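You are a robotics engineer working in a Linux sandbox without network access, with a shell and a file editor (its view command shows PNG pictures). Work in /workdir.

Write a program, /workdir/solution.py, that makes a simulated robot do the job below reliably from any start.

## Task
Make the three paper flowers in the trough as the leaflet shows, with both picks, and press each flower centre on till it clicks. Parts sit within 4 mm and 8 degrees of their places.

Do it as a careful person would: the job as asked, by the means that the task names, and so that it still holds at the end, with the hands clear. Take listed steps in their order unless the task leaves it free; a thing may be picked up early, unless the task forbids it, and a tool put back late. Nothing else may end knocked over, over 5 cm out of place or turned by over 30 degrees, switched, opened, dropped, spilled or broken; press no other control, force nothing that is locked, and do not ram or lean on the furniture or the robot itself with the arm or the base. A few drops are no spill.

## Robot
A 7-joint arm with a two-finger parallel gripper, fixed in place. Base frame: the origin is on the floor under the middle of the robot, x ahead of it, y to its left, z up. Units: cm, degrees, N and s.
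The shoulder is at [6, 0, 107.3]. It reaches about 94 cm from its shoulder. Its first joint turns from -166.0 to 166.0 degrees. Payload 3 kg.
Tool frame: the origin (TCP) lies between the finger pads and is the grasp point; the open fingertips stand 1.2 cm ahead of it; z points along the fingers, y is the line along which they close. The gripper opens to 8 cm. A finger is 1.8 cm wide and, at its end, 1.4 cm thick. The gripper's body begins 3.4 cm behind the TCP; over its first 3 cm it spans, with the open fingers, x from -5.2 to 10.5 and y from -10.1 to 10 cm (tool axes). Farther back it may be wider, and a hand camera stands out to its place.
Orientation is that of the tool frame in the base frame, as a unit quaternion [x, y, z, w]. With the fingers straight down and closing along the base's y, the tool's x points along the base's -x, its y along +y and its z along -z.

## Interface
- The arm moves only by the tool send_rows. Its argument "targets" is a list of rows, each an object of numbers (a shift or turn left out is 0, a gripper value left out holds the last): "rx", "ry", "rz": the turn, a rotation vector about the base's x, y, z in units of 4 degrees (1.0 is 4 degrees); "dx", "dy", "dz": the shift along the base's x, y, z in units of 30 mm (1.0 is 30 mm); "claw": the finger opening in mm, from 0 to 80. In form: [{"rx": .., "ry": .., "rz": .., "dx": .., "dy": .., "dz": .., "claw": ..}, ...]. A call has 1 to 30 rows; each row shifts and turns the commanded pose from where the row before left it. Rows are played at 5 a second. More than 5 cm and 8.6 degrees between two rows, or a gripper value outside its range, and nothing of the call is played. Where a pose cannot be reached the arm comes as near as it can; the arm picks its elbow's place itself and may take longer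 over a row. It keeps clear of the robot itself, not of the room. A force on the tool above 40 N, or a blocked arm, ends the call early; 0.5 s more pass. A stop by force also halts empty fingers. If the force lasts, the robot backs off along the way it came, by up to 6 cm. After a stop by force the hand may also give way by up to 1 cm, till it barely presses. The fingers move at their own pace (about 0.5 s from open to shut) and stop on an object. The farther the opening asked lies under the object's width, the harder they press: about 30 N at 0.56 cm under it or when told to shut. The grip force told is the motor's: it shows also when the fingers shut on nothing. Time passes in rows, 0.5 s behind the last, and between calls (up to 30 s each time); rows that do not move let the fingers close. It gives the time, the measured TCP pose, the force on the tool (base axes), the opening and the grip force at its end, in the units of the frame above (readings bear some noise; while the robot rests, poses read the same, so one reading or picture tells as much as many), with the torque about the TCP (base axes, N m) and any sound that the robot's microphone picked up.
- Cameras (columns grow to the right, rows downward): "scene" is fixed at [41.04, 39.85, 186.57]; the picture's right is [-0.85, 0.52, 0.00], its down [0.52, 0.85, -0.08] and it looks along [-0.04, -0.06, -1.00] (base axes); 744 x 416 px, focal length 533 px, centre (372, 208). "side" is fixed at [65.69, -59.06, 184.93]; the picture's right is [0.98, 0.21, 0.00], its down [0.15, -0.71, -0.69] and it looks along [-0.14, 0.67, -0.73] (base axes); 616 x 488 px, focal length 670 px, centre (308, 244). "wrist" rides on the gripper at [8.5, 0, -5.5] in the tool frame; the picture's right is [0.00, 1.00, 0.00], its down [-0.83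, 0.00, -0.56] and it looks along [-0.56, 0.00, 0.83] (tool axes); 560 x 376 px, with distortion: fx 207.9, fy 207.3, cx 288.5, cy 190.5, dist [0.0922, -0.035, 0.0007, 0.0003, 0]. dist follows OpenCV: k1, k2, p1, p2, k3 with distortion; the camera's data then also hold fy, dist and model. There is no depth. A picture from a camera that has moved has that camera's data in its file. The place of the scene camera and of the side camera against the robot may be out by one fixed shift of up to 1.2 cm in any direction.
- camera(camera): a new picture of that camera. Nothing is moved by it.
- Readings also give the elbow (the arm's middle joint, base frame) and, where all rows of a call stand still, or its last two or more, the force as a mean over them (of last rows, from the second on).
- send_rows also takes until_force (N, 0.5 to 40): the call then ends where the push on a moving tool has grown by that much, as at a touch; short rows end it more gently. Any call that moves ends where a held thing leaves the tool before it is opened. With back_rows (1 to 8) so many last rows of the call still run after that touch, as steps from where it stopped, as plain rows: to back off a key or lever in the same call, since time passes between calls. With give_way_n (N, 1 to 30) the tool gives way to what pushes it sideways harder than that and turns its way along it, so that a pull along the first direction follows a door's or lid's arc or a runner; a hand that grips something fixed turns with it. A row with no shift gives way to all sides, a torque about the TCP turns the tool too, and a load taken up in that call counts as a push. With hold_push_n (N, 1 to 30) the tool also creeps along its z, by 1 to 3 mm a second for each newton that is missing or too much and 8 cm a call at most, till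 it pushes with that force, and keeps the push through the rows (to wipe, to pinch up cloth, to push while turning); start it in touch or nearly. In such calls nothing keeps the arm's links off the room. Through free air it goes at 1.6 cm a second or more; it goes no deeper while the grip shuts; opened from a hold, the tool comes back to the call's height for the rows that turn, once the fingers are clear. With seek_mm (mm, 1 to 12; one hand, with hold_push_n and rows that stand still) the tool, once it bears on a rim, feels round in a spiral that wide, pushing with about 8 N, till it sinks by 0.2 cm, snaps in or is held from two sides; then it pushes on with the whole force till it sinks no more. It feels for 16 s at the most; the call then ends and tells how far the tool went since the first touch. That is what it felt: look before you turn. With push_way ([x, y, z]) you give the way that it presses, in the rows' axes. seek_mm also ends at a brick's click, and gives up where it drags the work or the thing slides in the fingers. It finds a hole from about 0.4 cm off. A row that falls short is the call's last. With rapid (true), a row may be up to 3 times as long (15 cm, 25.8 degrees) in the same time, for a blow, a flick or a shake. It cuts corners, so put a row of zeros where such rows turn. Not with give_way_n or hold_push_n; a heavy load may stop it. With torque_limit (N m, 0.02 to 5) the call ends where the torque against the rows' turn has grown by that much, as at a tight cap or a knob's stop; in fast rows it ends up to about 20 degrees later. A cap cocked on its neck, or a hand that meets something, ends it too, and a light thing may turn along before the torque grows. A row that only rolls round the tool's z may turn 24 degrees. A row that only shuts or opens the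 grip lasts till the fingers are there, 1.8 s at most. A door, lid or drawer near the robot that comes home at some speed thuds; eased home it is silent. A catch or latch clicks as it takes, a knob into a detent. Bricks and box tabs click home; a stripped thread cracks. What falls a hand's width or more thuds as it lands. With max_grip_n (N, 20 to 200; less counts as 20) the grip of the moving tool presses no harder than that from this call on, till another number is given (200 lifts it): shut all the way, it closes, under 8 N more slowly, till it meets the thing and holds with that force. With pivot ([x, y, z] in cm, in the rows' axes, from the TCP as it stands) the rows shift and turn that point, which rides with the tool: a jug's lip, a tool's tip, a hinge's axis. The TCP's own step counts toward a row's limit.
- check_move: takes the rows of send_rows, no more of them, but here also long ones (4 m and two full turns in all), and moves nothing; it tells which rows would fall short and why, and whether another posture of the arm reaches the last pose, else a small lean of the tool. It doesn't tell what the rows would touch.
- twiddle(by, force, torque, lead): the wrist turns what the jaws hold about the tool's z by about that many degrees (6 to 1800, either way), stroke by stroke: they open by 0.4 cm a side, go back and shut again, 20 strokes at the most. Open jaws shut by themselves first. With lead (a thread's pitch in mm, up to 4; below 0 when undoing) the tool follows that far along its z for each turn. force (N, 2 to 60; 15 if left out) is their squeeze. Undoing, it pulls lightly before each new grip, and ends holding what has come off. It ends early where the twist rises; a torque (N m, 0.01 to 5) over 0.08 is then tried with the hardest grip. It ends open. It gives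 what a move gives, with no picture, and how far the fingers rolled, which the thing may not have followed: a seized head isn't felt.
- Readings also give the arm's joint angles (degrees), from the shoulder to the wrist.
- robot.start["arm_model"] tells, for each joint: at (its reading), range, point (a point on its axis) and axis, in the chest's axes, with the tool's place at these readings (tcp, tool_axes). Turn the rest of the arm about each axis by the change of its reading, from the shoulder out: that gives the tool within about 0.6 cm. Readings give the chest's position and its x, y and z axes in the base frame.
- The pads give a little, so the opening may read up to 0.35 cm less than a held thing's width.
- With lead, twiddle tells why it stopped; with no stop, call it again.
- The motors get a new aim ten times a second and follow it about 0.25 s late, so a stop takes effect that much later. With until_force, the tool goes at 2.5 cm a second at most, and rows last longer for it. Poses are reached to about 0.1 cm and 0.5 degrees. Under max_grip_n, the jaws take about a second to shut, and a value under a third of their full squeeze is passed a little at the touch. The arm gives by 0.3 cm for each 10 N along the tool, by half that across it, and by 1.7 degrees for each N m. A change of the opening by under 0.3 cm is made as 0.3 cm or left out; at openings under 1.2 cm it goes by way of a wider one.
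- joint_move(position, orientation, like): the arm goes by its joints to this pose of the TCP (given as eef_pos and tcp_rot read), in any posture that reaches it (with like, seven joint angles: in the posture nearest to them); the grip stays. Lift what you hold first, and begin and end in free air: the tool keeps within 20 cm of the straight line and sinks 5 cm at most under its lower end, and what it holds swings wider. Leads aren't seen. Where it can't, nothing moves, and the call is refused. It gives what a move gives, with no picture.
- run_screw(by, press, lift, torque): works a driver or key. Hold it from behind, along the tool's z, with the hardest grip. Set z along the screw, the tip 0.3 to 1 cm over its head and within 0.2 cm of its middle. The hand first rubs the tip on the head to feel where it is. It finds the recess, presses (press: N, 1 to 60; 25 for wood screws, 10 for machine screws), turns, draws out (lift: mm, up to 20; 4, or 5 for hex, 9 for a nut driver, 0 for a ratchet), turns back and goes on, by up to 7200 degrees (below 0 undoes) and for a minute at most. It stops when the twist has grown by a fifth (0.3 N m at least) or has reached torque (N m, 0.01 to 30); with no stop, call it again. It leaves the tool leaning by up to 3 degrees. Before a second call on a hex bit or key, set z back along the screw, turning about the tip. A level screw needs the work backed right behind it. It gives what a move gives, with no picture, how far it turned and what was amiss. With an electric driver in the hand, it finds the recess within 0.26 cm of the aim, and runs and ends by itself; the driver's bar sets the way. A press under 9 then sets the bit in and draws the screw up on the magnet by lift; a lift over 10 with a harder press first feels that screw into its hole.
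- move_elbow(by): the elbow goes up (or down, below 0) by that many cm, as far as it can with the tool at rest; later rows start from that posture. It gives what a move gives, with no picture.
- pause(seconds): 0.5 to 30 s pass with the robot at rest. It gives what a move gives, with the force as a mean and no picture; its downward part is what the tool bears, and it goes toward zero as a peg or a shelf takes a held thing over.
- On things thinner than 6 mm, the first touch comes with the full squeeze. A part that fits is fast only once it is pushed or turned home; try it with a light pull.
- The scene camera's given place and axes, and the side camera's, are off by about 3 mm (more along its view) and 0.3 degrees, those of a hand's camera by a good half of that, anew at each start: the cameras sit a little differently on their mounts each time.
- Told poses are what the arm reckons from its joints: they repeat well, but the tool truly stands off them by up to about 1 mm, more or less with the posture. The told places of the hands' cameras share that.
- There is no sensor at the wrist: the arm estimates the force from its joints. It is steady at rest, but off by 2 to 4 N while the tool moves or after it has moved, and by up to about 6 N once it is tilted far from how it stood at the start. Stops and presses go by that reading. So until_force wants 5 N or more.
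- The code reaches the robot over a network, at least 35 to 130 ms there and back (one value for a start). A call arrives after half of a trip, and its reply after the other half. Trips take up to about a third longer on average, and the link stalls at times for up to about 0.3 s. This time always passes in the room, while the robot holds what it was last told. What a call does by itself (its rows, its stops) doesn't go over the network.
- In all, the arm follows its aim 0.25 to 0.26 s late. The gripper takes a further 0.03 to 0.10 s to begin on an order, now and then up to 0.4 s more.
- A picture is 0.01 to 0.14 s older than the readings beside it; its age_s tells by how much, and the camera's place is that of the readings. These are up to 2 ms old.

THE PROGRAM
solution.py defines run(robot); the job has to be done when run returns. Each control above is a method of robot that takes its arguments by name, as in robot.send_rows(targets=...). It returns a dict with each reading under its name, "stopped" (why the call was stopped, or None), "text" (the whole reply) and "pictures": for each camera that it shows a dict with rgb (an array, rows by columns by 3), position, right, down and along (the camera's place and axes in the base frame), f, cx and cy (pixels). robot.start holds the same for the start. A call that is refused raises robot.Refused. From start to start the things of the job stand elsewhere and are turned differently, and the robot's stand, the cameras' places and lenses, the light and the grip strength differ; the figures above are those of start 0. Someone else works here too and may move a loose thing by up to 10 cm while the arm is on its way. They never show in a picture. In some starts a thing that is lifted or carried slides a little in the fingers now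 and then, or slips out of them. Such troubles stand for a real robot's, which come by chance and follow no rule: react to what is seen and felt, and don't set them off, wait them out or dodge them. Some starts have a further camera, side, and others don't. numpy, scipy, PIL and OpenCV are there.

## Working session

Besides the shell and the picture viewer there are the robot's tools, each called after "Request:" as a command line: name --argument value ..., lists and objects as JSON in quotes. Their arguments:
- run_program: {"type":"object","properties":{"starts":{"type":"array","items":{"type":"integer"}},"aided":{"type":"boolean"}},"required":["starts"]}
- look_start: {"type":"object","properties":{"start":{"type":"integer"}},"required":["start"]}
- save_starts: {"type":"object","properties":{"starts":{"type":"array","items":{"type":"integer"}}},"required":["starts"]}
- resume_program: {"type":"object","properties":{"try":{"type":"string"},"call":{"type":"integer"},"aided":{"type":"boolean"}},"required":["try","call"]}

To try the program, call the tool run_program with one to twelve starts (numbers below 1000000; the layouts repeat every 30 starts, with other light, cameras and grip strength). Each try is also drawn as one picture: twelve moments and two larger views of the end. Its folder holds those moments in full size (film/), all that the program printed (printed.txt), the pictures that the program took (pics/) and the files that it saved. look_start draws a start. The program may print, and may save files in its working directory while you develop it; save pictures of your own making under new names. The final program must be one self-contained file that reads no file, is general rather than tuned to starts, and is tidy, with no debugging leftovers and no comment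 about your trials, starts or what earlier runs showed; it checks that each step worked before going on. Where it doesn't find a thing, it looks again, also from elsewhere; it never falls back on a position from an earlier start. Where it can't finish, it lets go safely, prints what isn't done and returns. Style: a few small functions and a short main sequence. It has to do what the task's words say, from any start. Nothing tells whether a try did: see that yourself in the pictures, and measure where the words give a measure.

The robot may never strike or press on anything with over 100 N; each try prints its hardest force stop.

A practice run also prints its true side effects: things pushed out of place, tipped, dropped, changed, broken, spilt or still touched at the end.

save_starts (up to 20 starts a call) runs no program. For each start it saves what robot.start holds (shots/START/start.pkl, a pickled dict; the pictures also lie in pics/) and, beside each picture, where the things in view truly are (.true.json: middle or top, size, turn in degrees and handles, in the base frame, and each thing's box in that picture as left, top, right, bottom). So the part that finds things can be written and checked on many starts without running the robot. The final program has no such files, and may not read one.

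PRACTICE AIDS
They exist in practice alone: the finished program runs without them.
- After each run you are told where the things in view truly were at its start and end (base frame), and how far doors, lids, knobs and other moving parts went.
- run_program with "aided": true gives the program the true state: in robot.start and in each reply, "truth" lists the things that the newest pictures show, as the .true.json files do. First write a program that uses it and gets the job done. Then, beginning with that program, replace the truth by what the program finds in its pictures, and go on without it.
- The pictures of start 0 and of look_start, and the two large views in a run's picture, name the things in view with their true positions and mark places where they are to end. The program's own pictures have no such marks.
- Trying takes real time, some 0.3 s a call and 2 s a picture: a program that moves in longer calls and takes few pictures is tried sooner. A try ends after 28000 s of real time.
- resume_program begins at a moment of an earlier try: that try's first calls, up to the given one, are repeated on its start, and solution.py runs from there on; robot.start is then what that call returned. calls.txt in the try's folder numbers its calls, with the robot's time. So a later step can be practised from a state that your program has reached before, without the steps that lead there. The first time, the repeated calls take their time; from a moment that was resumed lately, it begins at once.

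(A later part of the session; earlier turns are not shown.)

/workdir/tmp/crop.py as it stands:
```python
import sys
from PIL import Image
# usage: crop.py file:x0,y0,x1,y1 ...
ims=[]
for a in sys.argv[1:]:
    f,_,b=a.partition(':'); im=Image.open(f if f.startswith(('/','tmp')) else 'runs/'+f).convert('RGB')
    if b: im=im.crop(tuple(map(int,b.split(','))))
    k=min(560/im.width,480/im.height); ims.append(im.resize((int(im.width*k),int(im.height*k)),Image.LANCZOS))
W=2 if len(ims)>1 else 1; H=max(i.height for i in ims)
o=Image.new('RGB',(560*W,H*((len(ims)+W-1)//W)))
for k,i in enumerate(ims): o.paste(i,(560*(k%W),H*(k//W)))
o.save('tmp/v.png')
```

```bash
cd /workdir; awk '/DROP red/{f=1}f' runs/080_start209/log.txt | grep -n 'DROP\|PLAN\|TROUBLE\|close .* pick\|rest\|held\|stopped\|^draw' | awk '/PLAN/{if(p++>0)next} !/PLAN/{p=0} {print}' | cut -c1-165 | head -90
```

```text
1:DROP red pick [84.36 13.13 84.7 ] # 25 p 8
7: p9 held red pick 0.00 [ 1.36 -0.01  5.37] change [ 0.  0. -0.] [-0.  0.  0.] 
8:TROUBLE the red pick is not in the hand
9: p10 held red pick 0.00 [ 1.36 -0.01  5.37] change [ 0. -0. -0.] [0. 0. 0.] 
31: p15 close red pick 1.00 [84.79 13.83 77.11] yaw 137.8 tilt 103.8 
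32:#48 PLAN red pick 35.00 None
44: p17 close teal pick 0.93 [80.44 16.73 75.48] yaw 133.6 tilt 0.5 
47: p18 close teal pick 0.92 [80.47 16.72 75.46] yaw 134.3 tilt 0.4 
52: p19 rest teal pick 1.00 [0.1  0.01 5.51] change [0.12 0.01 0.  ] 
58: p20 held teal pick 0.95 [-0.01  0.01  5.52] change [-0.1   0.01  0.01] [-0.11 -1.2  -0.01] 
64: p21 held teal pick 0.97 [-0.01  0.01  5.51] change [-0.01 -0.   -0.01] [ 0.07 -0.08  0.27] 
68: p22 held teal pick 0.97 [-0.02  0.01  5.51] change [-0. -0.  0.] [ 0.01 -0.03  0.14] 
71:    #76 t100 n9 [60.45 36.16 83.3 ] h93 j-13 e[0. 0. 0.] F[-2.3, 0.6, 1.3] gap 2.67 17.8 stopped in row 8: the force on the tool changed by as much as was asked; 
81: p24 held red pick 0.03 [ 0.12 -0.01  5.44] change [ 0.14 -0.02 -0.08] [ 0.11  1.59 -0.53] 
102: p29 close red pick 0.98 [81.63 18.11 75.76] yaw 145.8 tilt 90.8 
103:#105 PLAN red pick 15.81 heading 56 lean 22
107: p30 close red pick 0.57 [81.37 18.22 75.88] yaw 143.3 tilt 91.0 
110: p31 close red pick 0.56 [81.53 18.1  75.93] yaw 145.7 tilt 91.8 
116: p32 rest red pick 0.40 [ 2.51 -0.    0.18] change [ 0.26 -0.    0.  ] 
142: p37 close red pick 0.90 [75.47  5.48 75.55] yaw -149.4 tilt 87.9 
143:#157 PLAN red pick 5.16 heading 121 lean 35
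147: p38 close red pick 0.79 [75.45  5.5  75.67] yaw -149.7 tilt 88.6 
150: p39 close red pick 0.92 [75.41  5.51 75.65] yaw -150.2 tilt 89.4 
154:    #169 t218 n10 [72.96  9.82 77.02] h120 j-25 e[0. 0. 0.] F[0.2, 1.5, 0.5] gap 3.36 0.1 stopped in row 8: the force on the tool changed by as much as was asked
156: p40 rest red pick 1.00 [3.24 0.06 4.04] change [ 0.05  0.06 -0.  ] 
161: p41 held red pick 0.91 [3.06 0.05 4.26] change [-0.18 -0.01  0.23] [-0.47 -3.   -0.48] 
166: p42 held red pick 0.93 [2.87 0.04 4.47] change [-0.18 -0.    0.21] [-0.36 -2.77 -0.6 ] 
170: p43 held red pick 0.95 [2.83 0.06 4.52] change [-0.05  0.01  0.05] [-0.16 -0.66  0.08] 
173:    #184 t243 n9 [68.04 35.05 84.56] h94 j17 e[0. 0. 0.] F[-1.4, -1.1, 2.9] gap 2.46 17.8 stopped in row 6: the force on the tool changed by as much as was asked
175:TROUBLE the red pick did not go in
176: p44 held red pick 0.93 [2.79 0.18 4.5 ] change [-0.04  0.13 -0.02] [-0.95 -0.57  1.15] 
180: p45 held red pick 0.92 [2.82 0.19 4.46] change [ 0.03  0.01 -0.04] [0.31 0.49 0.6 ] 
185: p46 held red pick 0.91 [2.81 0.18 4.47] change [-0.01 -0.01  0.01] [-0.31 -0.13 -0.58] 
189: p47 held red pick 0.90 [2.78 0.19 4.5 ] change [-0.03  0.    0.03] [ 0.33 -0.45  0.38] 
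193:    #199 t268 n9 [68.01 35.16 84.52] h95 j19 e[0. 0. 0.] F[-2.6, -1.2, 3.7] gap 2.46 17.2 stopped in row 6: the force on the tool changed by as much as was asked
195:TROUBLE the red pick did not go in
196: p48 held red pick 0.91 [2.92 0.26 4.32] change [ 0.14  0.08 -0.18] [-0.66  2.05  0.56] 
200: p49 held red pick 0.94 [2.82 0.27 4.41] change [-0.09  0.01  0.09] [ 0.39 -1.37  0.73] 
205: p50 held red pick 0.92 [2.93 0.34 4.28] change [ 0.11  0.07 -0.13] [-1.04  1.6  -0.34] 
209: p51 held red pick 0.95 [2.98 0.34 4.23] change [ 0.05  0.   -0.05] [-0.04  0.71  0.02] 
213: p52 held red pick 0.89 [2.78 0.35 4.43] change [-0.19  0.01  0.19] [ 0.   -2.93  0.08] 
217: p53 held red pick 0.95 [2.91 0.36 4.3 ] change [ 0.13  0.   -0.13] [-0.08  1.98 -0.02] 
221: p54 held red pick 0.94 [2.93 0.36 4.28] change [ 0.01  0.   -0.02] [-0.07  0.18 -0.04] 
226:    #221 t302 n9 [68.09 35.08 84.4 ] h94 j21 e[0. 0. 0.] F[-1.7, -1.9, 2.0] gap 2.37 17.6 stopped in row 5: the force on the tool changed by as much as was asked
228:TROUBLE the red pick did not go in
229: p55 held red pick 0.82 [2.75 0.61 4.29] change [-0.18  0.26  0.01] [-2.16 -2.48  1.57] 
233: p56 held red pick 0.88 [2.61 0.63 4.42] change [-0.14  0.02  0.13] [ 0.32 -2.03  0.8 ] 
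238: p57 held red pick 0.86 [2.58 0.63 4.44] change [-0.03 -0.    0.02] [-0.08 -0.5  -0.19] 
242: p58 held red pick 0.83 [2.53 0.64 4.48] change [-0.04  0.01  0.04] [ 0.21 -0.59  0.35] 
246: p59 held red pick 0.87 [2.55 0.64 4.46] change [ 0.02  0.   -0.02] [-0.09  0.28 -0.08] 
250: p60 held red pick 0.84 [2.53 0.64 4.48] change [-0.02 -0.    0.02] [ 0.07 -0.27  0.02] 
253:    #239 t330 n9 [68.17 35.18 84.3 ] h95 j22 e[0. 0. 0.] F[-2.5, -1.5, 2.2] gap 2.31 16.3 stopped in row 6: the force on the tool changed by as much as was asked
255:TROUBLE the red pick did not go in
256: p61 held red pick 0.84 [2.45 0.83 4.45] change [-0.08  0.19 -0.03] [-1.59 -0.95  1.44] 
260: p62 held red pick 0.88 [2.43 0.85 4.48] change [-0.03  0.02  0.03] [ 0.15 -0.29  0.49] 
262:    #247 t341 n22 [62.99 32.94 97.05] h53 j0 e[0. 0. 0.] F[-1.8, 0.2, 0.3] gap 1.41 0.1 stopped in row 9: the held thing left the tool; the commanded pose is now
266: p63 held red pick 0.04 [2.46 0.8  4.46] change [ 0.03 -0.05 -0.02] [ 0.08  0.28 -0.78] 
267:TROUBLE the red pick is not in the hand
268: p64 held red pick 0.03 [2.46 0.8  4.46] change [ 0.03 -0.05 -0.02] [ 0.08  0.28 -0.78] 
298: p72 close red pick 0.87 [60.65 43.24 75.32] yaw -121.4 tilt 89.9 
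299:#274 PLAN red pick 24.11 heading 149 lean 0
303: p73 close red pick 0.93 [60.68 43.2  75.32] yaw -122.3 tilt 91.2 
306: p74 close red pick 0.95 [60.65 43.33 75.24] yaw -121.8 tilt 91.0 
310:    #285 t408 n10 [59.28 44.19 76.48] h148 j6 e[0. 0. 0.] F[-1.1, 1.4, 2.6] gap 1.59 0.1 stopped in row 6: the force on the tool changed by as much as was asked;
312: p75 rest red pick 0.00 [1.59 0.   1.3 ] change [0. 0. 0.] 
313:TROUBLE the jaws missed the red pick
314: p76 held red pick 0.71 [1.59 0.07 1.34] change [-0.    0.07  0.04] [-0.38 -0.18  1.86] 
335: p81 close red pick 0.90 [60.66 43.24 75.09] yaw -121.0 tilt 88.2 
336:#304 PLAN red pick 35.00 None
337:draw 180 0.0
338:draw 140 1.4
339:#309 PLAN red pick 18.84 heading 149 lean 20
343:    #313 t454 n14 [26.93 48.96 76.71] h131 j9 e[0. 0. 0.] F[-0.1, 0.3, 0.1] gap 2.19 0.0 stopped in row 13: the force on the tool changed by as much as was asked
367: p86 close red pick 0.93 [60.63 43.23 75.15] yaw -121.6 tilt 89.9 
368:#337 PLAN red pick 18.87 heading 148 lean 20
372: p87 close red pick 0.93 [60.58 43.31 75.15] yaw -121.7 tilt 90.1 
375: p88 close red pick 0.91 [60.6  43.29 75.16] yaw -121.8 tilt 90.0 
379:    #348 t508 n10 [56.68 45.65 76.45] h148 j1 e[0. 0. 0.] F[-0.2, 1.2, 0.5] gap 3.39 0.0 stopped in row 9: the force on the tool changed by as much as was asked;
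381: p89 rest red pick 0.88 [ 3.89 -0.08  2.77] change [ 0.03 -0.08 -0.  ] 
407: p94 close red pick 0.96 [82.59 -4.88 75.71] yaw -168.6 tilt 88.7 
408:#380 PLAN red pick 5.14 heading 101 lean 35
412: p95 close red pick 0.96 [82.6  -4.82 75.71] yaw -168.6 tilt 89.2 
```

```bash
cd /workdir && awk '/DROP red/{f=1}f' runs/080_start209/log.txt | sed -n '157,256p' | grep -v ' base ' | cut -c1-135; A=080_start209; python3 tmp/crop.py $A/d043_place.jpg:380,250,780,600 $A/d044_held.jpg:380,250,780,600 $A/d047_place.jpg:380,250,780,600 $A/d054_place.jpg:380,250,780,600
```

```text
    #172 t221 n5 [72.97  9.87 80.75] h120 j-25 e[0.01 0.05 0.03] F[-2.1, 1.2, -0.9] gap 2.46 18.4
    #174 t223 n6 [71.6  16.67 80.77] h114 j-7 e[-0.04  0.06  0.05] F[-0.3, 0.4, -0.3] gap 2.46 18.4
    #175 t225 n5 [71.58 16.58 94.58] h114 j-5 e[-0.06 -0.03  0.04] F[0.0, 1.4, -1.3] gap 2.46 17.1
    #176 t229 n20 [60.57 31.98 98.  ] h30 j-10 e[-0.01  0.08 -0.  ] F[-1.4, 1.8, 1.7] gap 2.46 17.6
 p41 held red pick 0.91 [3.06 0.05 4.26] change [-0.18 -0.01  0.23] [-0.47 -3.   -0.48] 
    #178 t235 n23 [68.09 34.95 94.78] h95 j17 e[0.01 0.   0.02] F[-2.8, -1.0, 3.9] gap 2.46 17.5
    #179 t236 n4 [68.1  34.95 85.67] h94 j18 e[0.02 0.   0.01] F[-0.9, -1.0, 3.2] gap 2.46 17.6
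    #180 t238 n9 [68.08 34.96 85.68] h95 j18 e[-0.    0.01  0.02] F[-3.1, 0.1, 2.0] gap 2.46 17.4
 p42 held red pick 0.93 [2.87 0.04 4.47] change [-0.18 -0.    0.21] [-0.36 -2.77 -0.6 ] 
miss [ 0.03 -0.24 -0.01] [-3.06 -0.15 -0.45]
    #182 t241 n9 [68.04 35.03 85.71] h94 j17 e[-0.05  0.05 -0.01] F[-2.4, -2.5, 4.0] gap 2.46 17.7
 p43 held red pick 0.95 [2.83 0.06 4.52] change [-0.05  0.01  0.05] [-0.16 -0.66  0.08] 
miss [ 0.03 -0.03  0.02] [-0.5  -0.34  0.28]
    #184 t243 n9 [68.04 35.05 84.56] h94 j17 e[0. 0. 0.] F[-1.4, -1.1, 2.9] gap 2.46 17.8 stopped in row 6: the force on the tool chang
    #185 t244 n2 [68.15 34.84 85.69] h94 j17 e[ 0.03 -0.11 -0.05] F[-1.9, -0.1, 2.9] gap 2.46 17.5
TROUBLE the red pick did not go in
 p44 held red pick 0.93 [2.79 0.18 4.5 ] change [-0.04  0.13 -0.02] [-0.95 -0.57  1.15] 
    #187 t246 n6 [68.13 34.91 94.52] h94 j17 e[ 0.01 -0.04  0.02] F[-3.5, -1.6, 2.7] gap 2.46 18.1
    #189 t247 n1 [68.11 34.9  95.06] h94 j17 e[-0.01 -0.05  0.06] F[-2.9, 0.0, 2.7] gap 2.46 18.1
    #190 t252 n23 [60.62 31.88 97.96] h30 j-9 e[ 0.03 -0.06 -0.04] F[-0.8, -0.7, 1.0] gap 2.46 17.7
 p45 held red pick 0.92 [2.82 0.19 4.46] change [ 0.03  0.01 -0.04] [0.31 0.49 0.6 ] 
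    #192 t257 n23 [68.16 34.85 95.01] h95 j17 e[ 0.08 -0.09  0.05] F[-4.2, -1.1, 3.7] gap 2.46 17.7
    #193 t258 n4 [68.17 34.84 85.71] h95 j19 e[ 0.09 -0.1  -0.  ] F[-2.2, -1.7, 2.7] gap 2.46 17.9
    #194 t261 n9 [68.1  34.91 85.68] h95 j19 e[ 0.02 -0.03 -0.03] F[-1.7, -2.8, 2.7] gap 2.46 18.1
 p46 held red pick 0.91 [2.81 0.18 4.47] change [-0.01 -0.01  0.01] [-0.31 -0.13 -0.58] 
miss [-0.1   0.15  0.03] [-0.24  0.45 -0.14]
    #196 t263 n9 [68.03 35.03 85.76] h95 j19 e[ 0.05 -0.06  0.02] F[-0.9, -1.5, 2.4] gap 2.46 17.6
 p47 held red pick 0.90 [2.78 0.19 4.5 ] change [-0.03  0.    0.03] [ 0.33 -0.45  0.38] 
miss [-0.02 -0.03 -0.05] [-0.7   0.35  0.34]
    #198 t266 n9 [67.99 35.15 85.71] h95 j19 e[ 0.04 -0.03  0.02] F[-1.2, -3.1, 4.2] gap 2.46 17.6
    #199 t268 n9 [68.01 35.16 84.52] h95 j19 e[0. 0. 0.] F[-2.6, -1.2, 3.7] gap 2.46 17.2 stopped in row 6: the force on the tool chang
    #200 t269 n2 [67.93 35.13 85.62] h95 j19 e[-0.02 -0.05 -0.07] F[-2.9, -1.1, 1.6] gap 2.46 17.8
TROUBLE the red pick did not go in
 p48 held red pick 0.91 [2.92 0.26 4.32] change [ 0.14  0.08 -0.18] [-0.66  2.05  0.56] 
    #202 t271 n6 [67.96 35.1  94.52] h95 j19 e[ 0.01 -0.08  0.02] F[-2.9, -0.5, 2.0] gap 2.46 17.6
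    #204 t271 n1 [67.95 35.11 94.81] h95 j19 e[ 0.   -0.07 -0.01] F[-3.1, -3.1, 2.5] gap 2.46 17.9
    #205 t276 n23 [60.65 31.86 98.05] h31 j-8 e[ 0.06 -0.07  0.05] F[-2.5, 0.6, -0.3] gap 2.46 18.2
 p49 held red pick 0.94 [2.82 0.27 4.41] change [-0.09  0.01  0.09] [ 0.39 -1.37  0.73] 
    #207 t282 n23 [68.12 34.98 94.89] h95 j19 e[ 0.03 -0.   -0.02] F[-1.8, -1.2, 3.1] gap 2.46 17.0
    #208 t283 n4 [68.04 34.94 85.68] h95 j20 e[-0.05 -0.04  0.  ] F[-3.0, -1.2, 3.3] gap 2.43 16.8
    #209 t286 n9 [68.05 34.94 85.65] h95 j20 e[-0.04 -0.04 -0.03] F[-2.5, -1.7, 5.2] gap 2.43 16.5
 p50 held red pick 0.92 [2.93 0.34 4.28] change [ 0.11  0.07 -0.13] [-1.04  1.6  -0.34] 
miss [0.02 0.36 0.02] [ 1.71 -0.26 -0.58]
    #211 t288 n9 [68.1  35.3  85.68] h95 j20 e[-0.01 -0.04 -0.02] F[-2.3, -0.7, 3.1] gap 2.43 16.7
 p51 held red pick 0.95 [2.98 0.34 4.23] change [ 0.05  0.   -0.05] [-0.04  0.71  0.02] 
miss [-0.03  0.06 -0.01] [ 2.44 -0.24 -0.56]
    #213 t291 n9 [68.04 35.14 85.67] h95 j22 e[-0.01 -0.04  0.02] F[-0.2, -1.4, 3.1] gap 2.43 17.1
 p52 held red pick 0.89 [2.78 0.35 4.43] change [-0.19  0.01  0.19] [ 0.   -2.93  0.08] 
miss [ 0.01 -0.29 -0.06] [-3.03 -0.33 -0.16]
    #215 t293 n9 [68.01 35.1  85.68] h95 j21 e[-0.02 -0.06  0.02] F[-1.8, -0.8, 3.1] gap 2.43 16.8
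 p53 held red pick 0.95 [2.91 0.36 4.3 ] change [ 0.13  0.   -0.13] [-0.08  1.98 -0.02] 
miss [ 0.02  0.18 -0.01] [ 1.6   0.1  -0.03]
    #217 t296 n9 [68.04 35.29 85.7 ] h95 j20 e[-0.01 -0.05  0.05] F[-0.1, -1.6, 2.0] gap 2.43 17.1
 p54 held red pick 0.94 [2.93 0.36 4.28] change [ 0.01  0.   -0.02] [-0.07  0.18 -0.04] 
miss [-0.    0.07 -0.01] [ 2.26  0.26 -0.06]
    #219 t298 n9 [68.01 35.19 85.58] h94 j20 e[-0.06 -0.02 -0.02] F[-1.6, -1.6, 3.3] gap 2.43 16.5
    #220 t301 n9 [68.06 35.06 85.56] h94 j20 e[-0.02 -0.03 -0.04] F[-0.9, -0.7, 3.5] gap 2.43 17.0
    #221 t302 n9 [68.09 35.08 84.4 ] h94 j21 e[0. 0. 0.] F[-1.7, -1.9, 2.0] gap 2.37 17.6 stopped in row 5: the force on the tool chang
    #222 t303 n2 [68.07 35.08 85.63] h95 j21 e[-0.01 -0.01  0.03] F[-2.3, -1.0, 1.5] gap 2.37 17.0
TROUBLE the red pick did not go in
 p55 held red pick 0.82 [2.75 0.61 4.29] change [-0.18  0.26  0.01] [-2.16 -2.48  1.57] 
    #224 t305 n6 [68.04 35.04 94.49] h95 j20 e[-0.04 -0.05 -0.01] F[-1.5, -0.8, 1.5] gap 2.37 17.8
    #226 t306 n1 [68.08 35.04 94.81] h95 j20 e[ 0.   -0.05  0.02] F[-0.8, -1.6, 2.1] gap 2.37 17.2
    #227 t311 n23 [60.53 31.93 98.  ] h31 j-7 e[-0.06 -0.03  0.  ] F[-0.9, -0.8, 0.0] gap 2.37 17.9
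 p56 held red pick 0.88 [2.61 0.63 4.42] change [-0.14  0.02  0.13] [ 0.32 -2.03  0.8 ] 
    #229 t316 n22 [68.16 35.03 94.86] h95 j20 e[ 0.03 -0.05 -0.06] F[-2.1, 0.0, 2.7] gap 2.34 17.6
    #230 t318 n4 [68.15 35.11 85.62] h95 j22 e[ 0.02  0.03 -0.01] F[-3.0, -1.1, 2.0] gap 2.34 17.2
    #231 t320 n9 [68.14 35.01 85.65] h95 j22 e[ 0.01 -0.07  0.02] F[-1.5, -2.4, 2.1] gap 2.34 17.8
 p57 held red pick 0.86 [2.58 0.63 4.44] change [-0.03 -0.    0.02] [-0.08 -0.5  -0.19] 
miss [-0.03  0.16 -0.03] [-0.44 -0.27  0.16]
    #233 t323 n9 [68.11 35.17 85.59] h95 j22 e[ 0.01 -0.07 -0.01] F[-0.4, -2.1, 3.1] gap 2.34 17.6
 p58 held red pick 0.83 [2.53 0.64 4.48] change [-0.04  0.01  0.04] [ 0.21 -0.59  0.35] 
miss [ 0.04 -0.05  0.02] [-1.08 -0.4   0.38]
    #235 t326 n9 [68.16 35.16 85.66] h95 j22 e[ 0.02 -0.03  0.04] F[-1.3, -1.2, 3.4] gap 2.34 17.7
 p59 held red pick 0.87 [2.55 0.64 4.46] change [ 0.02  0.   -0.02] [-0.09  0.28 -0.08] 
miss [-0.05 -0.01 -0.04] [-0.79 -0.39  0.38]
    #237 t328 n9 [68.08 35.13 85.6 ] h95 j22 e[-0.01 -0.05  0.02] F[-2.6, -1.1, 3.1] gap 2.34 17.4
 p60 held red pick 0.84 [2.53 0.64 4.48] change [-0.02 -0.    0.02] [ 0.07 -0.27  0.02] 
miss [ 0.02 -0.01  0.02] [-1.04 -0.39  0.34]
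    #239 t330 n9 [68.17 35.18 84.3 ] h95 j22 e[0. 0. 0.] F[-2.5, -1.5, 2.2] gap 2.31 16.3 stopped in row 6: the force on the tool chang
    #240 t331 n2 [68.01 35.18 85.62] h95 j22 e[-0.1   0.01  0.02] F[-1.9, -3.2, 3.9] gap 2.31 16.8
TROUBLE the red pick did not go in
 p61 held red pick 0.84 [2.45 0.83 4.45] change [-0.08  0.19 -0.03] [-1.59 -0.95  1.44] 
```

View /workdir/tmp/v.png

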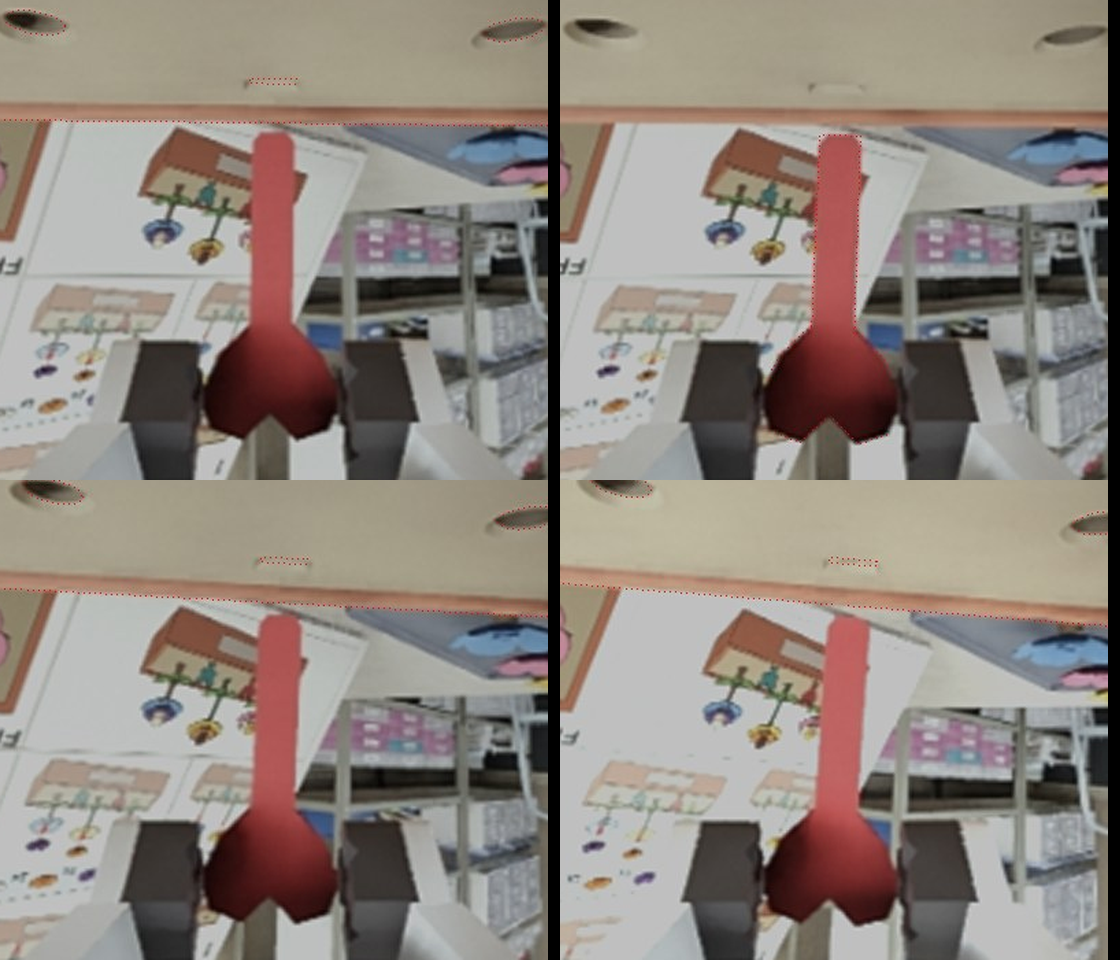

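```bash
cd /workdir && grep -H -E ' (held|rest) (red|teal) pick .*\| err' runs/*/log.txt | awk -F'[][]' '{split($2,a," "); if (a[1]>1.8) print}' | sed 's#runs/##;s#/log.txt:##' | cut -c1-200 | head -60
```

```text
036_start77 p15 rest teal pick 0.99 [2.08 0.01 5.05] change [0.09 0.01 0.  ] | err [-0.04 -0.06 -0.11] yaw -0.6 true tilt 0
036_start77 p22 rest teal pick 0.98 [3.36 0.09 4.08] change [ 0.15  0.09 -0.  ] | err [ 0.01 -0.06  0.08] yaw -0.2 true tilt 90
036_start77 p23 held teal pick 0.93 [3.28 0.07 4.19] change [-0.08 -0.02  0.11] [ 0.33 -1.27  0.05] | err [-0.14 -0.11 -0.03] yaw -0.2 true tilt 54
036_start77 p24 held teal pick 0.86 [3.23 0.08 4.28] change [-0.06  0.    0.09] [-0.15 -0.92 -0.12] | err [-0.08 -0.02 -0.09] yaw -0.7 true tilt 3
036_start77 p25 held teal pick 0.86 [3.02 0.07 4.5 ] change [-0.21 -0.    0.23] [-0.09 -3.17 -0.19] | err [-0.17  0.04 -0.03] yaw -0.5 true tilt 3
036_start77 p26 held teal pick 0.87 [2.96 0.06 4.57] change [-0.06 -0.01  0.07] [ 0.09 -0.89 -0.  ] | err [-0.14  0.11 -0.06] yaw -0.1 true tilt 8
036_start77 p27 held teal pick 0.87 [2.95 0.06 4.57] change [-0.01 -0.    0.01] [ 0.09 -0.13  0.08] | err [-0.22  0.06 -0.08] yaw -0.2 true tilt 8
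036_start77 p28 held teal pick 0.88 [2.9  0.08 4.61] change [-0.05  0.02  0.04] [-0.03 -0.7   0.22] | err [-0.25  0.2  -0.11] yaw -0.3 true tilt 9
036_start77 p29 held teal pick 0.94 [2.96 0.08 4.54] change [ 0.06  0.   -0.08] [0.06 0.89 0.17] | err [ 0.03  0.08 -0.17] yaw -0.2 true tilt 55
036_start77 p30 held teal pick 0.89 [2.95 0.08 4.56] change [-0.01  0.    0.03] [ 0.04 -0.21 -0.01] | err [-0.14  0.15 -0.12] yaw -0.6 true tilt 9
036_start77 p31 held teal pick 0.88 [2.89 0.08 4.62] change [-0.06  0.    0.06] [-0.02 -0.88 -0.1 ] | err [-0.21  0.11 -0.11] yaw -0.5 true tilt 9
036_start77 p32 held teal pick 0.86 [2.94 0.08 4.57] change [ 0.06 -0.   -0.05] [0.02 0.81 0.05] | err [-0.18  0.08 -0.13] yaw -0.5 true tilt 9
036_start77 p33 held teal pick 0.90 [2.88 0.08 4.63] change [-0.06 -0.    0.06] [ 0.05 -0.85  0.03] | err [-0.28  0.16 -0.03] yaw -0.6 true tilt 9
036_start77 p34 held teal pick 0.89 [2.87 0.08 4.64] change [-0.01 -0.    0.01] [ 0.04 -0.2   0.  ] | err [-0.26  0.17 -0.05] yaw -0.6 true tilt 9
044_start108 p59 held teal pick 0.71 [ 2.77 -0.08 -1.48] change [ 0.3  -0.08  0.77] [-1.66 -6.33  0.1 ] | err [-0.95 -1.89  1.9 ] yaw -3.4 true tilt 77
057_start19 p51 rest teal pick 0.84 [5.21 0.05 1.07] change [ 0.18  0.05 -0.  ] | err [-0.16 -0.1   0.02] yaw 0.2 true tilt 90
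057_start19 p59 rest teal pick 0.53 [ 2.8  -0.24  4.34] change [-0.23 -0.24 -0.  ] | err [ 0.02 -0.34 -0.01] yaw 3.3 true tilt 90
057_start19 p60 held teal pick 0.64 [ 2.99 -0.15  4.15] change [-0.04 -0.15 -0.2 ] [ 3.82 -0.59  3.44] | err [ 0.05 -0.37  0.31] yaw 1.3 true tilt 90
057_start19 p68 rest teal pick 0.20 [ 2.58 -0.11  4.9 ] change [-0.05 -0.11  0.  ] | err [ 0.73 -0.33  0.11] yaw 12.6 true tilt 90
057_start19 p69 held teal pick 0.97 [2.07 1.23 5.05] change [-0.57  1.23  0.16] [-17.57  -8.01  -4.12] | err [ 0.01 -0.18 -0.01] yaw 2.1 true tilt 90
057_start19 p82 rest teal pick 0.88 [5.2  0.01 0.88] change [0.11 0.01 0.  ] | err [-0.11 -0.25  0.15] yaw -0.5 true tilt 90
057_start19 p90 rest teal pick 0.87 [ 2.52 -0.04  4.33] change [-0.67 -0.04  0.01] | err [-0.06 -0.15 -0.28] yaw -0.4 true tilt 90
057_start19 p91 held teal pick 0.95 [ 2.57 -0.05  4.22] change [ 0.05 -0.01 -0.11] [0.15 0.79 0.01] | err [-0.03 -0.1  -0.2 ] yaw -0.2 true tilt 90
057_start19 p99 rest teal pick 0.93 [ 2.44 -0.05  4.32] change [-0.65 -0.05  0.01] | err [ 0.05 -0.09 -0.27] yaw 0.1 true tilt 90
057_start19 p100 held teal pick 0.96 [ 2.5  -0.05  4.21] change [ 0.06  0.   -0.11] [0.05 0.92 0.08] | err [ 0.07 -0.06 -0.18] yaw 0.0 true tilt 90
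057_start19 p113 rest teal pick 0.96 [ 2.81 -0.04  4.29] change [-0.28 -0.04  0.  ] | err [ 0.01 -0.14 -0.02] yaw -0.6 true tilt 90
057_start22 p81 rest teal pick 0.98 [2.94 0.04 4.67] change [ 0.22  0.04 -0.  ] | err [-0.02  0.09  0.19] yaw -0.2 true tilt 90
057_start22 p82 held teal pick 0.93 [2.61 0.03 4.96] change [-0.33 -0.01  0.29] [ 0.07 -4.49 -0.11] | err [ 0.02 -0.04  0.05] yaw -3.6 true tilt 44
057_start28 p35 rest teal pick 0.97 [ 2.92 -0.01  4.6 ] change [ 0.09 -0.01 -0.  ] | err [ 0.07 -0.1   0.11] yaw 0.1 true tilt 90
057_start28 p36 held teal pick 0.97 [2.66 0.01 4.85] change [-0.26  0.02  0.25] [-0.07 -3.62  0.22] | err [-0.04 -0.04 -0.02] yaw 1.6 true tilt 46
057_start28 p37 held teal pick 0.92 [2.63 0.01 4.87] change [-0.02 -0.    0.02] [ 0.18 -0.33  0.22] | err [ 0.06 -0.02 -0.01] yaw 2.4 true tilt 5
057_start28 p38 held teal pick 0.93 [2.64 0.01 4.87] change [ 0.  0. -0.] [-0.02  0.04 -0.03] | err [ 0.03  0.04 -0.06] yaw 2.5 true tilt 5
057_start28 p39 held teal pick 0.94 [2.64 0.01 4.87] change [ 0.   -0.   -0.01] [0.02 0.06 0.  ] | err [ 0.01 -0.01 -0.05] yaw 2.5 true tilt 5
057_start28 p40 held teal pick 0.93 [2.64 0.01 4.87] change [-0.  0.  0.] [ 0.06 -0.01  0.12] | err [ 0.06 -0.02 -0.09] yaw 2.3 true tilt 5
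057_start28 p41 held teal pick 0.94 [2.64 0.05 4.84] change [-0.    0.04 -0.02] [-0.43 -0.02  0.06] | err [ 0.01  0.02 -0.07] yaw 2.6 true tilt 6
057_start28 p42 held teal pick 0.97 [2.58 0.07 4.89] change [-0.05  0.01  0.04] [-0.15 -0.7   0.18] | err [ 0.03  0.02 -0.07] yaw 1.9 true tilt 47
057_start28 p43 held teal pick 0.95 [2.6  0.06 4.89] change [ 0.02 -0.    0.01] [ 0.02  0.24 -0.07] | err [ 0.04  0.01 -0.08] yaw 2.7 true tilt 7
057_start28 p44 held teal pick 0.96 [2.61 0.06 4.89] change [ 0.01 -0.   -0.01] [ 0.04  0.11 -0.03] | err [-0.03  0.04 -0.1 ] yaw 2.7 true tilt 7
057_start28 p45 held teal pick 0.93 [2.61 0.06 4.88] change [ 0.  0. -0.] [-0.01  0.06  0.07] | err [-0.04  0.04 -0.04] yaw 2.7 true tilt 7
057_start28 p46 held teal pick 0.91 [2.62 0.07 4.86] change [ 0.01  0.01 -0.03] [-0.11  0.08  0.01] | err [ 0.02  0.06 -0.12] yaw 2.8 true tilt 7
057_start28 p47 held teal pick 0.95 [2.6  0.08 4.87] change [-0.02  0.01  0.01] [-0.03 -0.24  0.16] | err [ 0.04  0.01 -0.06] yaw 1.1 true tilt 47
057_start28 p48 held teal pick 0.91 [2.62 0.07 4.86] change [ 0.02 -0.01 -0.01] [ 0.06  0.25 -0.15] | err [ 0.01 -0.01 -0.09] yaw 2.7 true tilt 7
057_start28 p49 held teal pick 0.89 [2.63 0.07 4.85] change [ 0.01  0.   -0.01] [-0.03  0.12 -0.03] | err [ 0.01  0.06 -0.08] yaw 2.7 true tilt 7
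057_start28 p50 held teal pick 0.92 [2.63 0.08 4.86] change [-0.  0.  0.] [ 0.02 -0.06  0.05] | err [ 0.03  0.02 -0.1 ] yaw 2.6 true tilt 7
057_start28 p51 held teal pick 0.93 [2.64 0.07 4.84] change [ 0.01 -0.   -0.01] [ 0.01  0.13 -0.07] | err [-0.03 -0.   -0.06] yaw 2.7 true tilt 7
057_start28 p103 rest teal pick 0.00 [2.27 0.   4.66] change [-0.3  0.   0. ] | err [ 2.48  1.08 -0.12] yaw -50.7 true tilt 90
057_start5 p34 rest teal pick 0.85 [ 5.16 -0.01  1.47] change [ 0.13 -0.01  0.  ] | err [ 0.26 -0.01  0.16] yaw -0.7 true tilt 90
057_start5 p35 held teal pick 0.83 [ 5.14 -0.04  1.57] change [-0.02 -0.03  0.11] [-0.05 -1.03 -0.41] | err [ 0.26 -0.01  0.14] yaw -0.2 true tilt 90
057_start5 p43 rest teal pick 0.95 [ 5.22 -0.    1.44] change [ 0.18 -0.   -0.  ] | err [ 0.27 -0.02  0.18] yaw -0.7 true tilt 90
057_start5 p44 held teal pick 0.86 [ 5.2  -0.03  1.57] change [-0.02 -0.02  0.13] [-0.64 -1.36 -0.47] | err [ 0.26 -0.    0.14] yaw -0.3 true tilt 90
057_start5 p57 rest teal pick 0.98 [ 5.2  -0.08  1.64] change [ 0.17 -0.08 -0.  ] | err [ 0.2  -0.02  0.14] yaw 0.1 true tilt 90
057_start5 p58 held teal pick 0.85 [ 5.18 -0.07  1.75] change [-0.02  0.    0.1 ] [-0.06 -1.02  0.06] | err [ 0.17 -0.05  0.11] yaw 0.0 true tilt 90
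057_start5 p66 rest teal pick 0.91 [ 5.14 -0.11  1.6 ] change [ 0.17 -0.11 -0.  ] | err [ 0.19 -0.05  0.14] yaw 0.3 true tilt 90
057_start5 p67 held teal pick 0.86 [ 5.13 -0.09  1.68] change [-0.01  0.02  0.07] [-0.07 -0.69  0.39] | err [ 0.19 -0.05  0.11] yaw -0.1 true tilt 90
057_start5 p80 rest teal pick 0.97 [ 5.19 -0.01  1.56] change [ 0.19 -0.01 -0.  ] | err [ 0.17 -0.04  0.15] yaw 0.4 true tilt 90
057_start5 p81 held teal pick 0.85 [ 5.17 -0.03  1.65] change [-0.01 -0.02  0.09] [-0.29 -0.8  -0.29] | err [ 0.14 -0.04  0.11] yaw 0.7 true tilt 90
057_start5 p89 rest teal pick 0.96 [ 5.16 -0.06  1.59] change [ 0.16 -0.06 -0.  ] | err [ 0.19 -0.05  0.17] yaw 0.7 true tilt 90
057_start5 p90 held teal pick 0.86 [ 5.15 -0.06  1.68] change [-0.02 -0.01  0.09] [-0.4  -0.86 -0.05] | err [ 0.19 -0.04  0.16] yaw 0.7 true tilt 90
057_start9 p62 rest teal pick 0.84 [2.58 0.01 4.23] change [-0.49  0.01  0.  ] | err [ 0.02  0.01 -0.16] yaw 0.0 true tilt 90
057_start9 p63 held teal pick 0.94 [2.57 0.04 4.19] change [-0.01  0.03 -0.03] [-0.16 -0.1   0.39] | err [-0.    0.1  -0.09] yaw -0.3 true tilt 90
```

```bash
cd /workdir && cat build.sh && ls src && wc -l src/*.py && ./build.sh final && awk 'length>120 {print FILENAME": "FNR": "length}' solution.py && wc -l solution.py && (python3 -m pyflakes solution.py 2>&1 | head -20)
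```

```text
#!/bin/bash
cd /workdir
cat src/a_geometry.py src/b_things.py src/c_vision.py src/d_arm.py src/e_job.py > core.py
if [ "$1" = final ]; then grep -v '^ *note(' core.py > solution.py; else cat core.py src/z_dev.py > solution.py; fi
printf '\n\ndef note(*a): pass\n' >> core.py
python3 -m py_compile solution.py && wc -l solution.py
a_geometry.py
b_things.py
c_vision.py
d_arm.py
e_job.py
z_dev.py
   65 src/a_geometry.py
  214 src/b_things.py
  284 src/c_vision.py
  124 src/d_arm.py
  860 src/e_job.py
   67 src/z_dev.py
 1614 total
1522 solution.py
solution.py: 1145: 127
solution.py: 1159: 123
1522 solution.py
python3.13: No module named pyflakes
```

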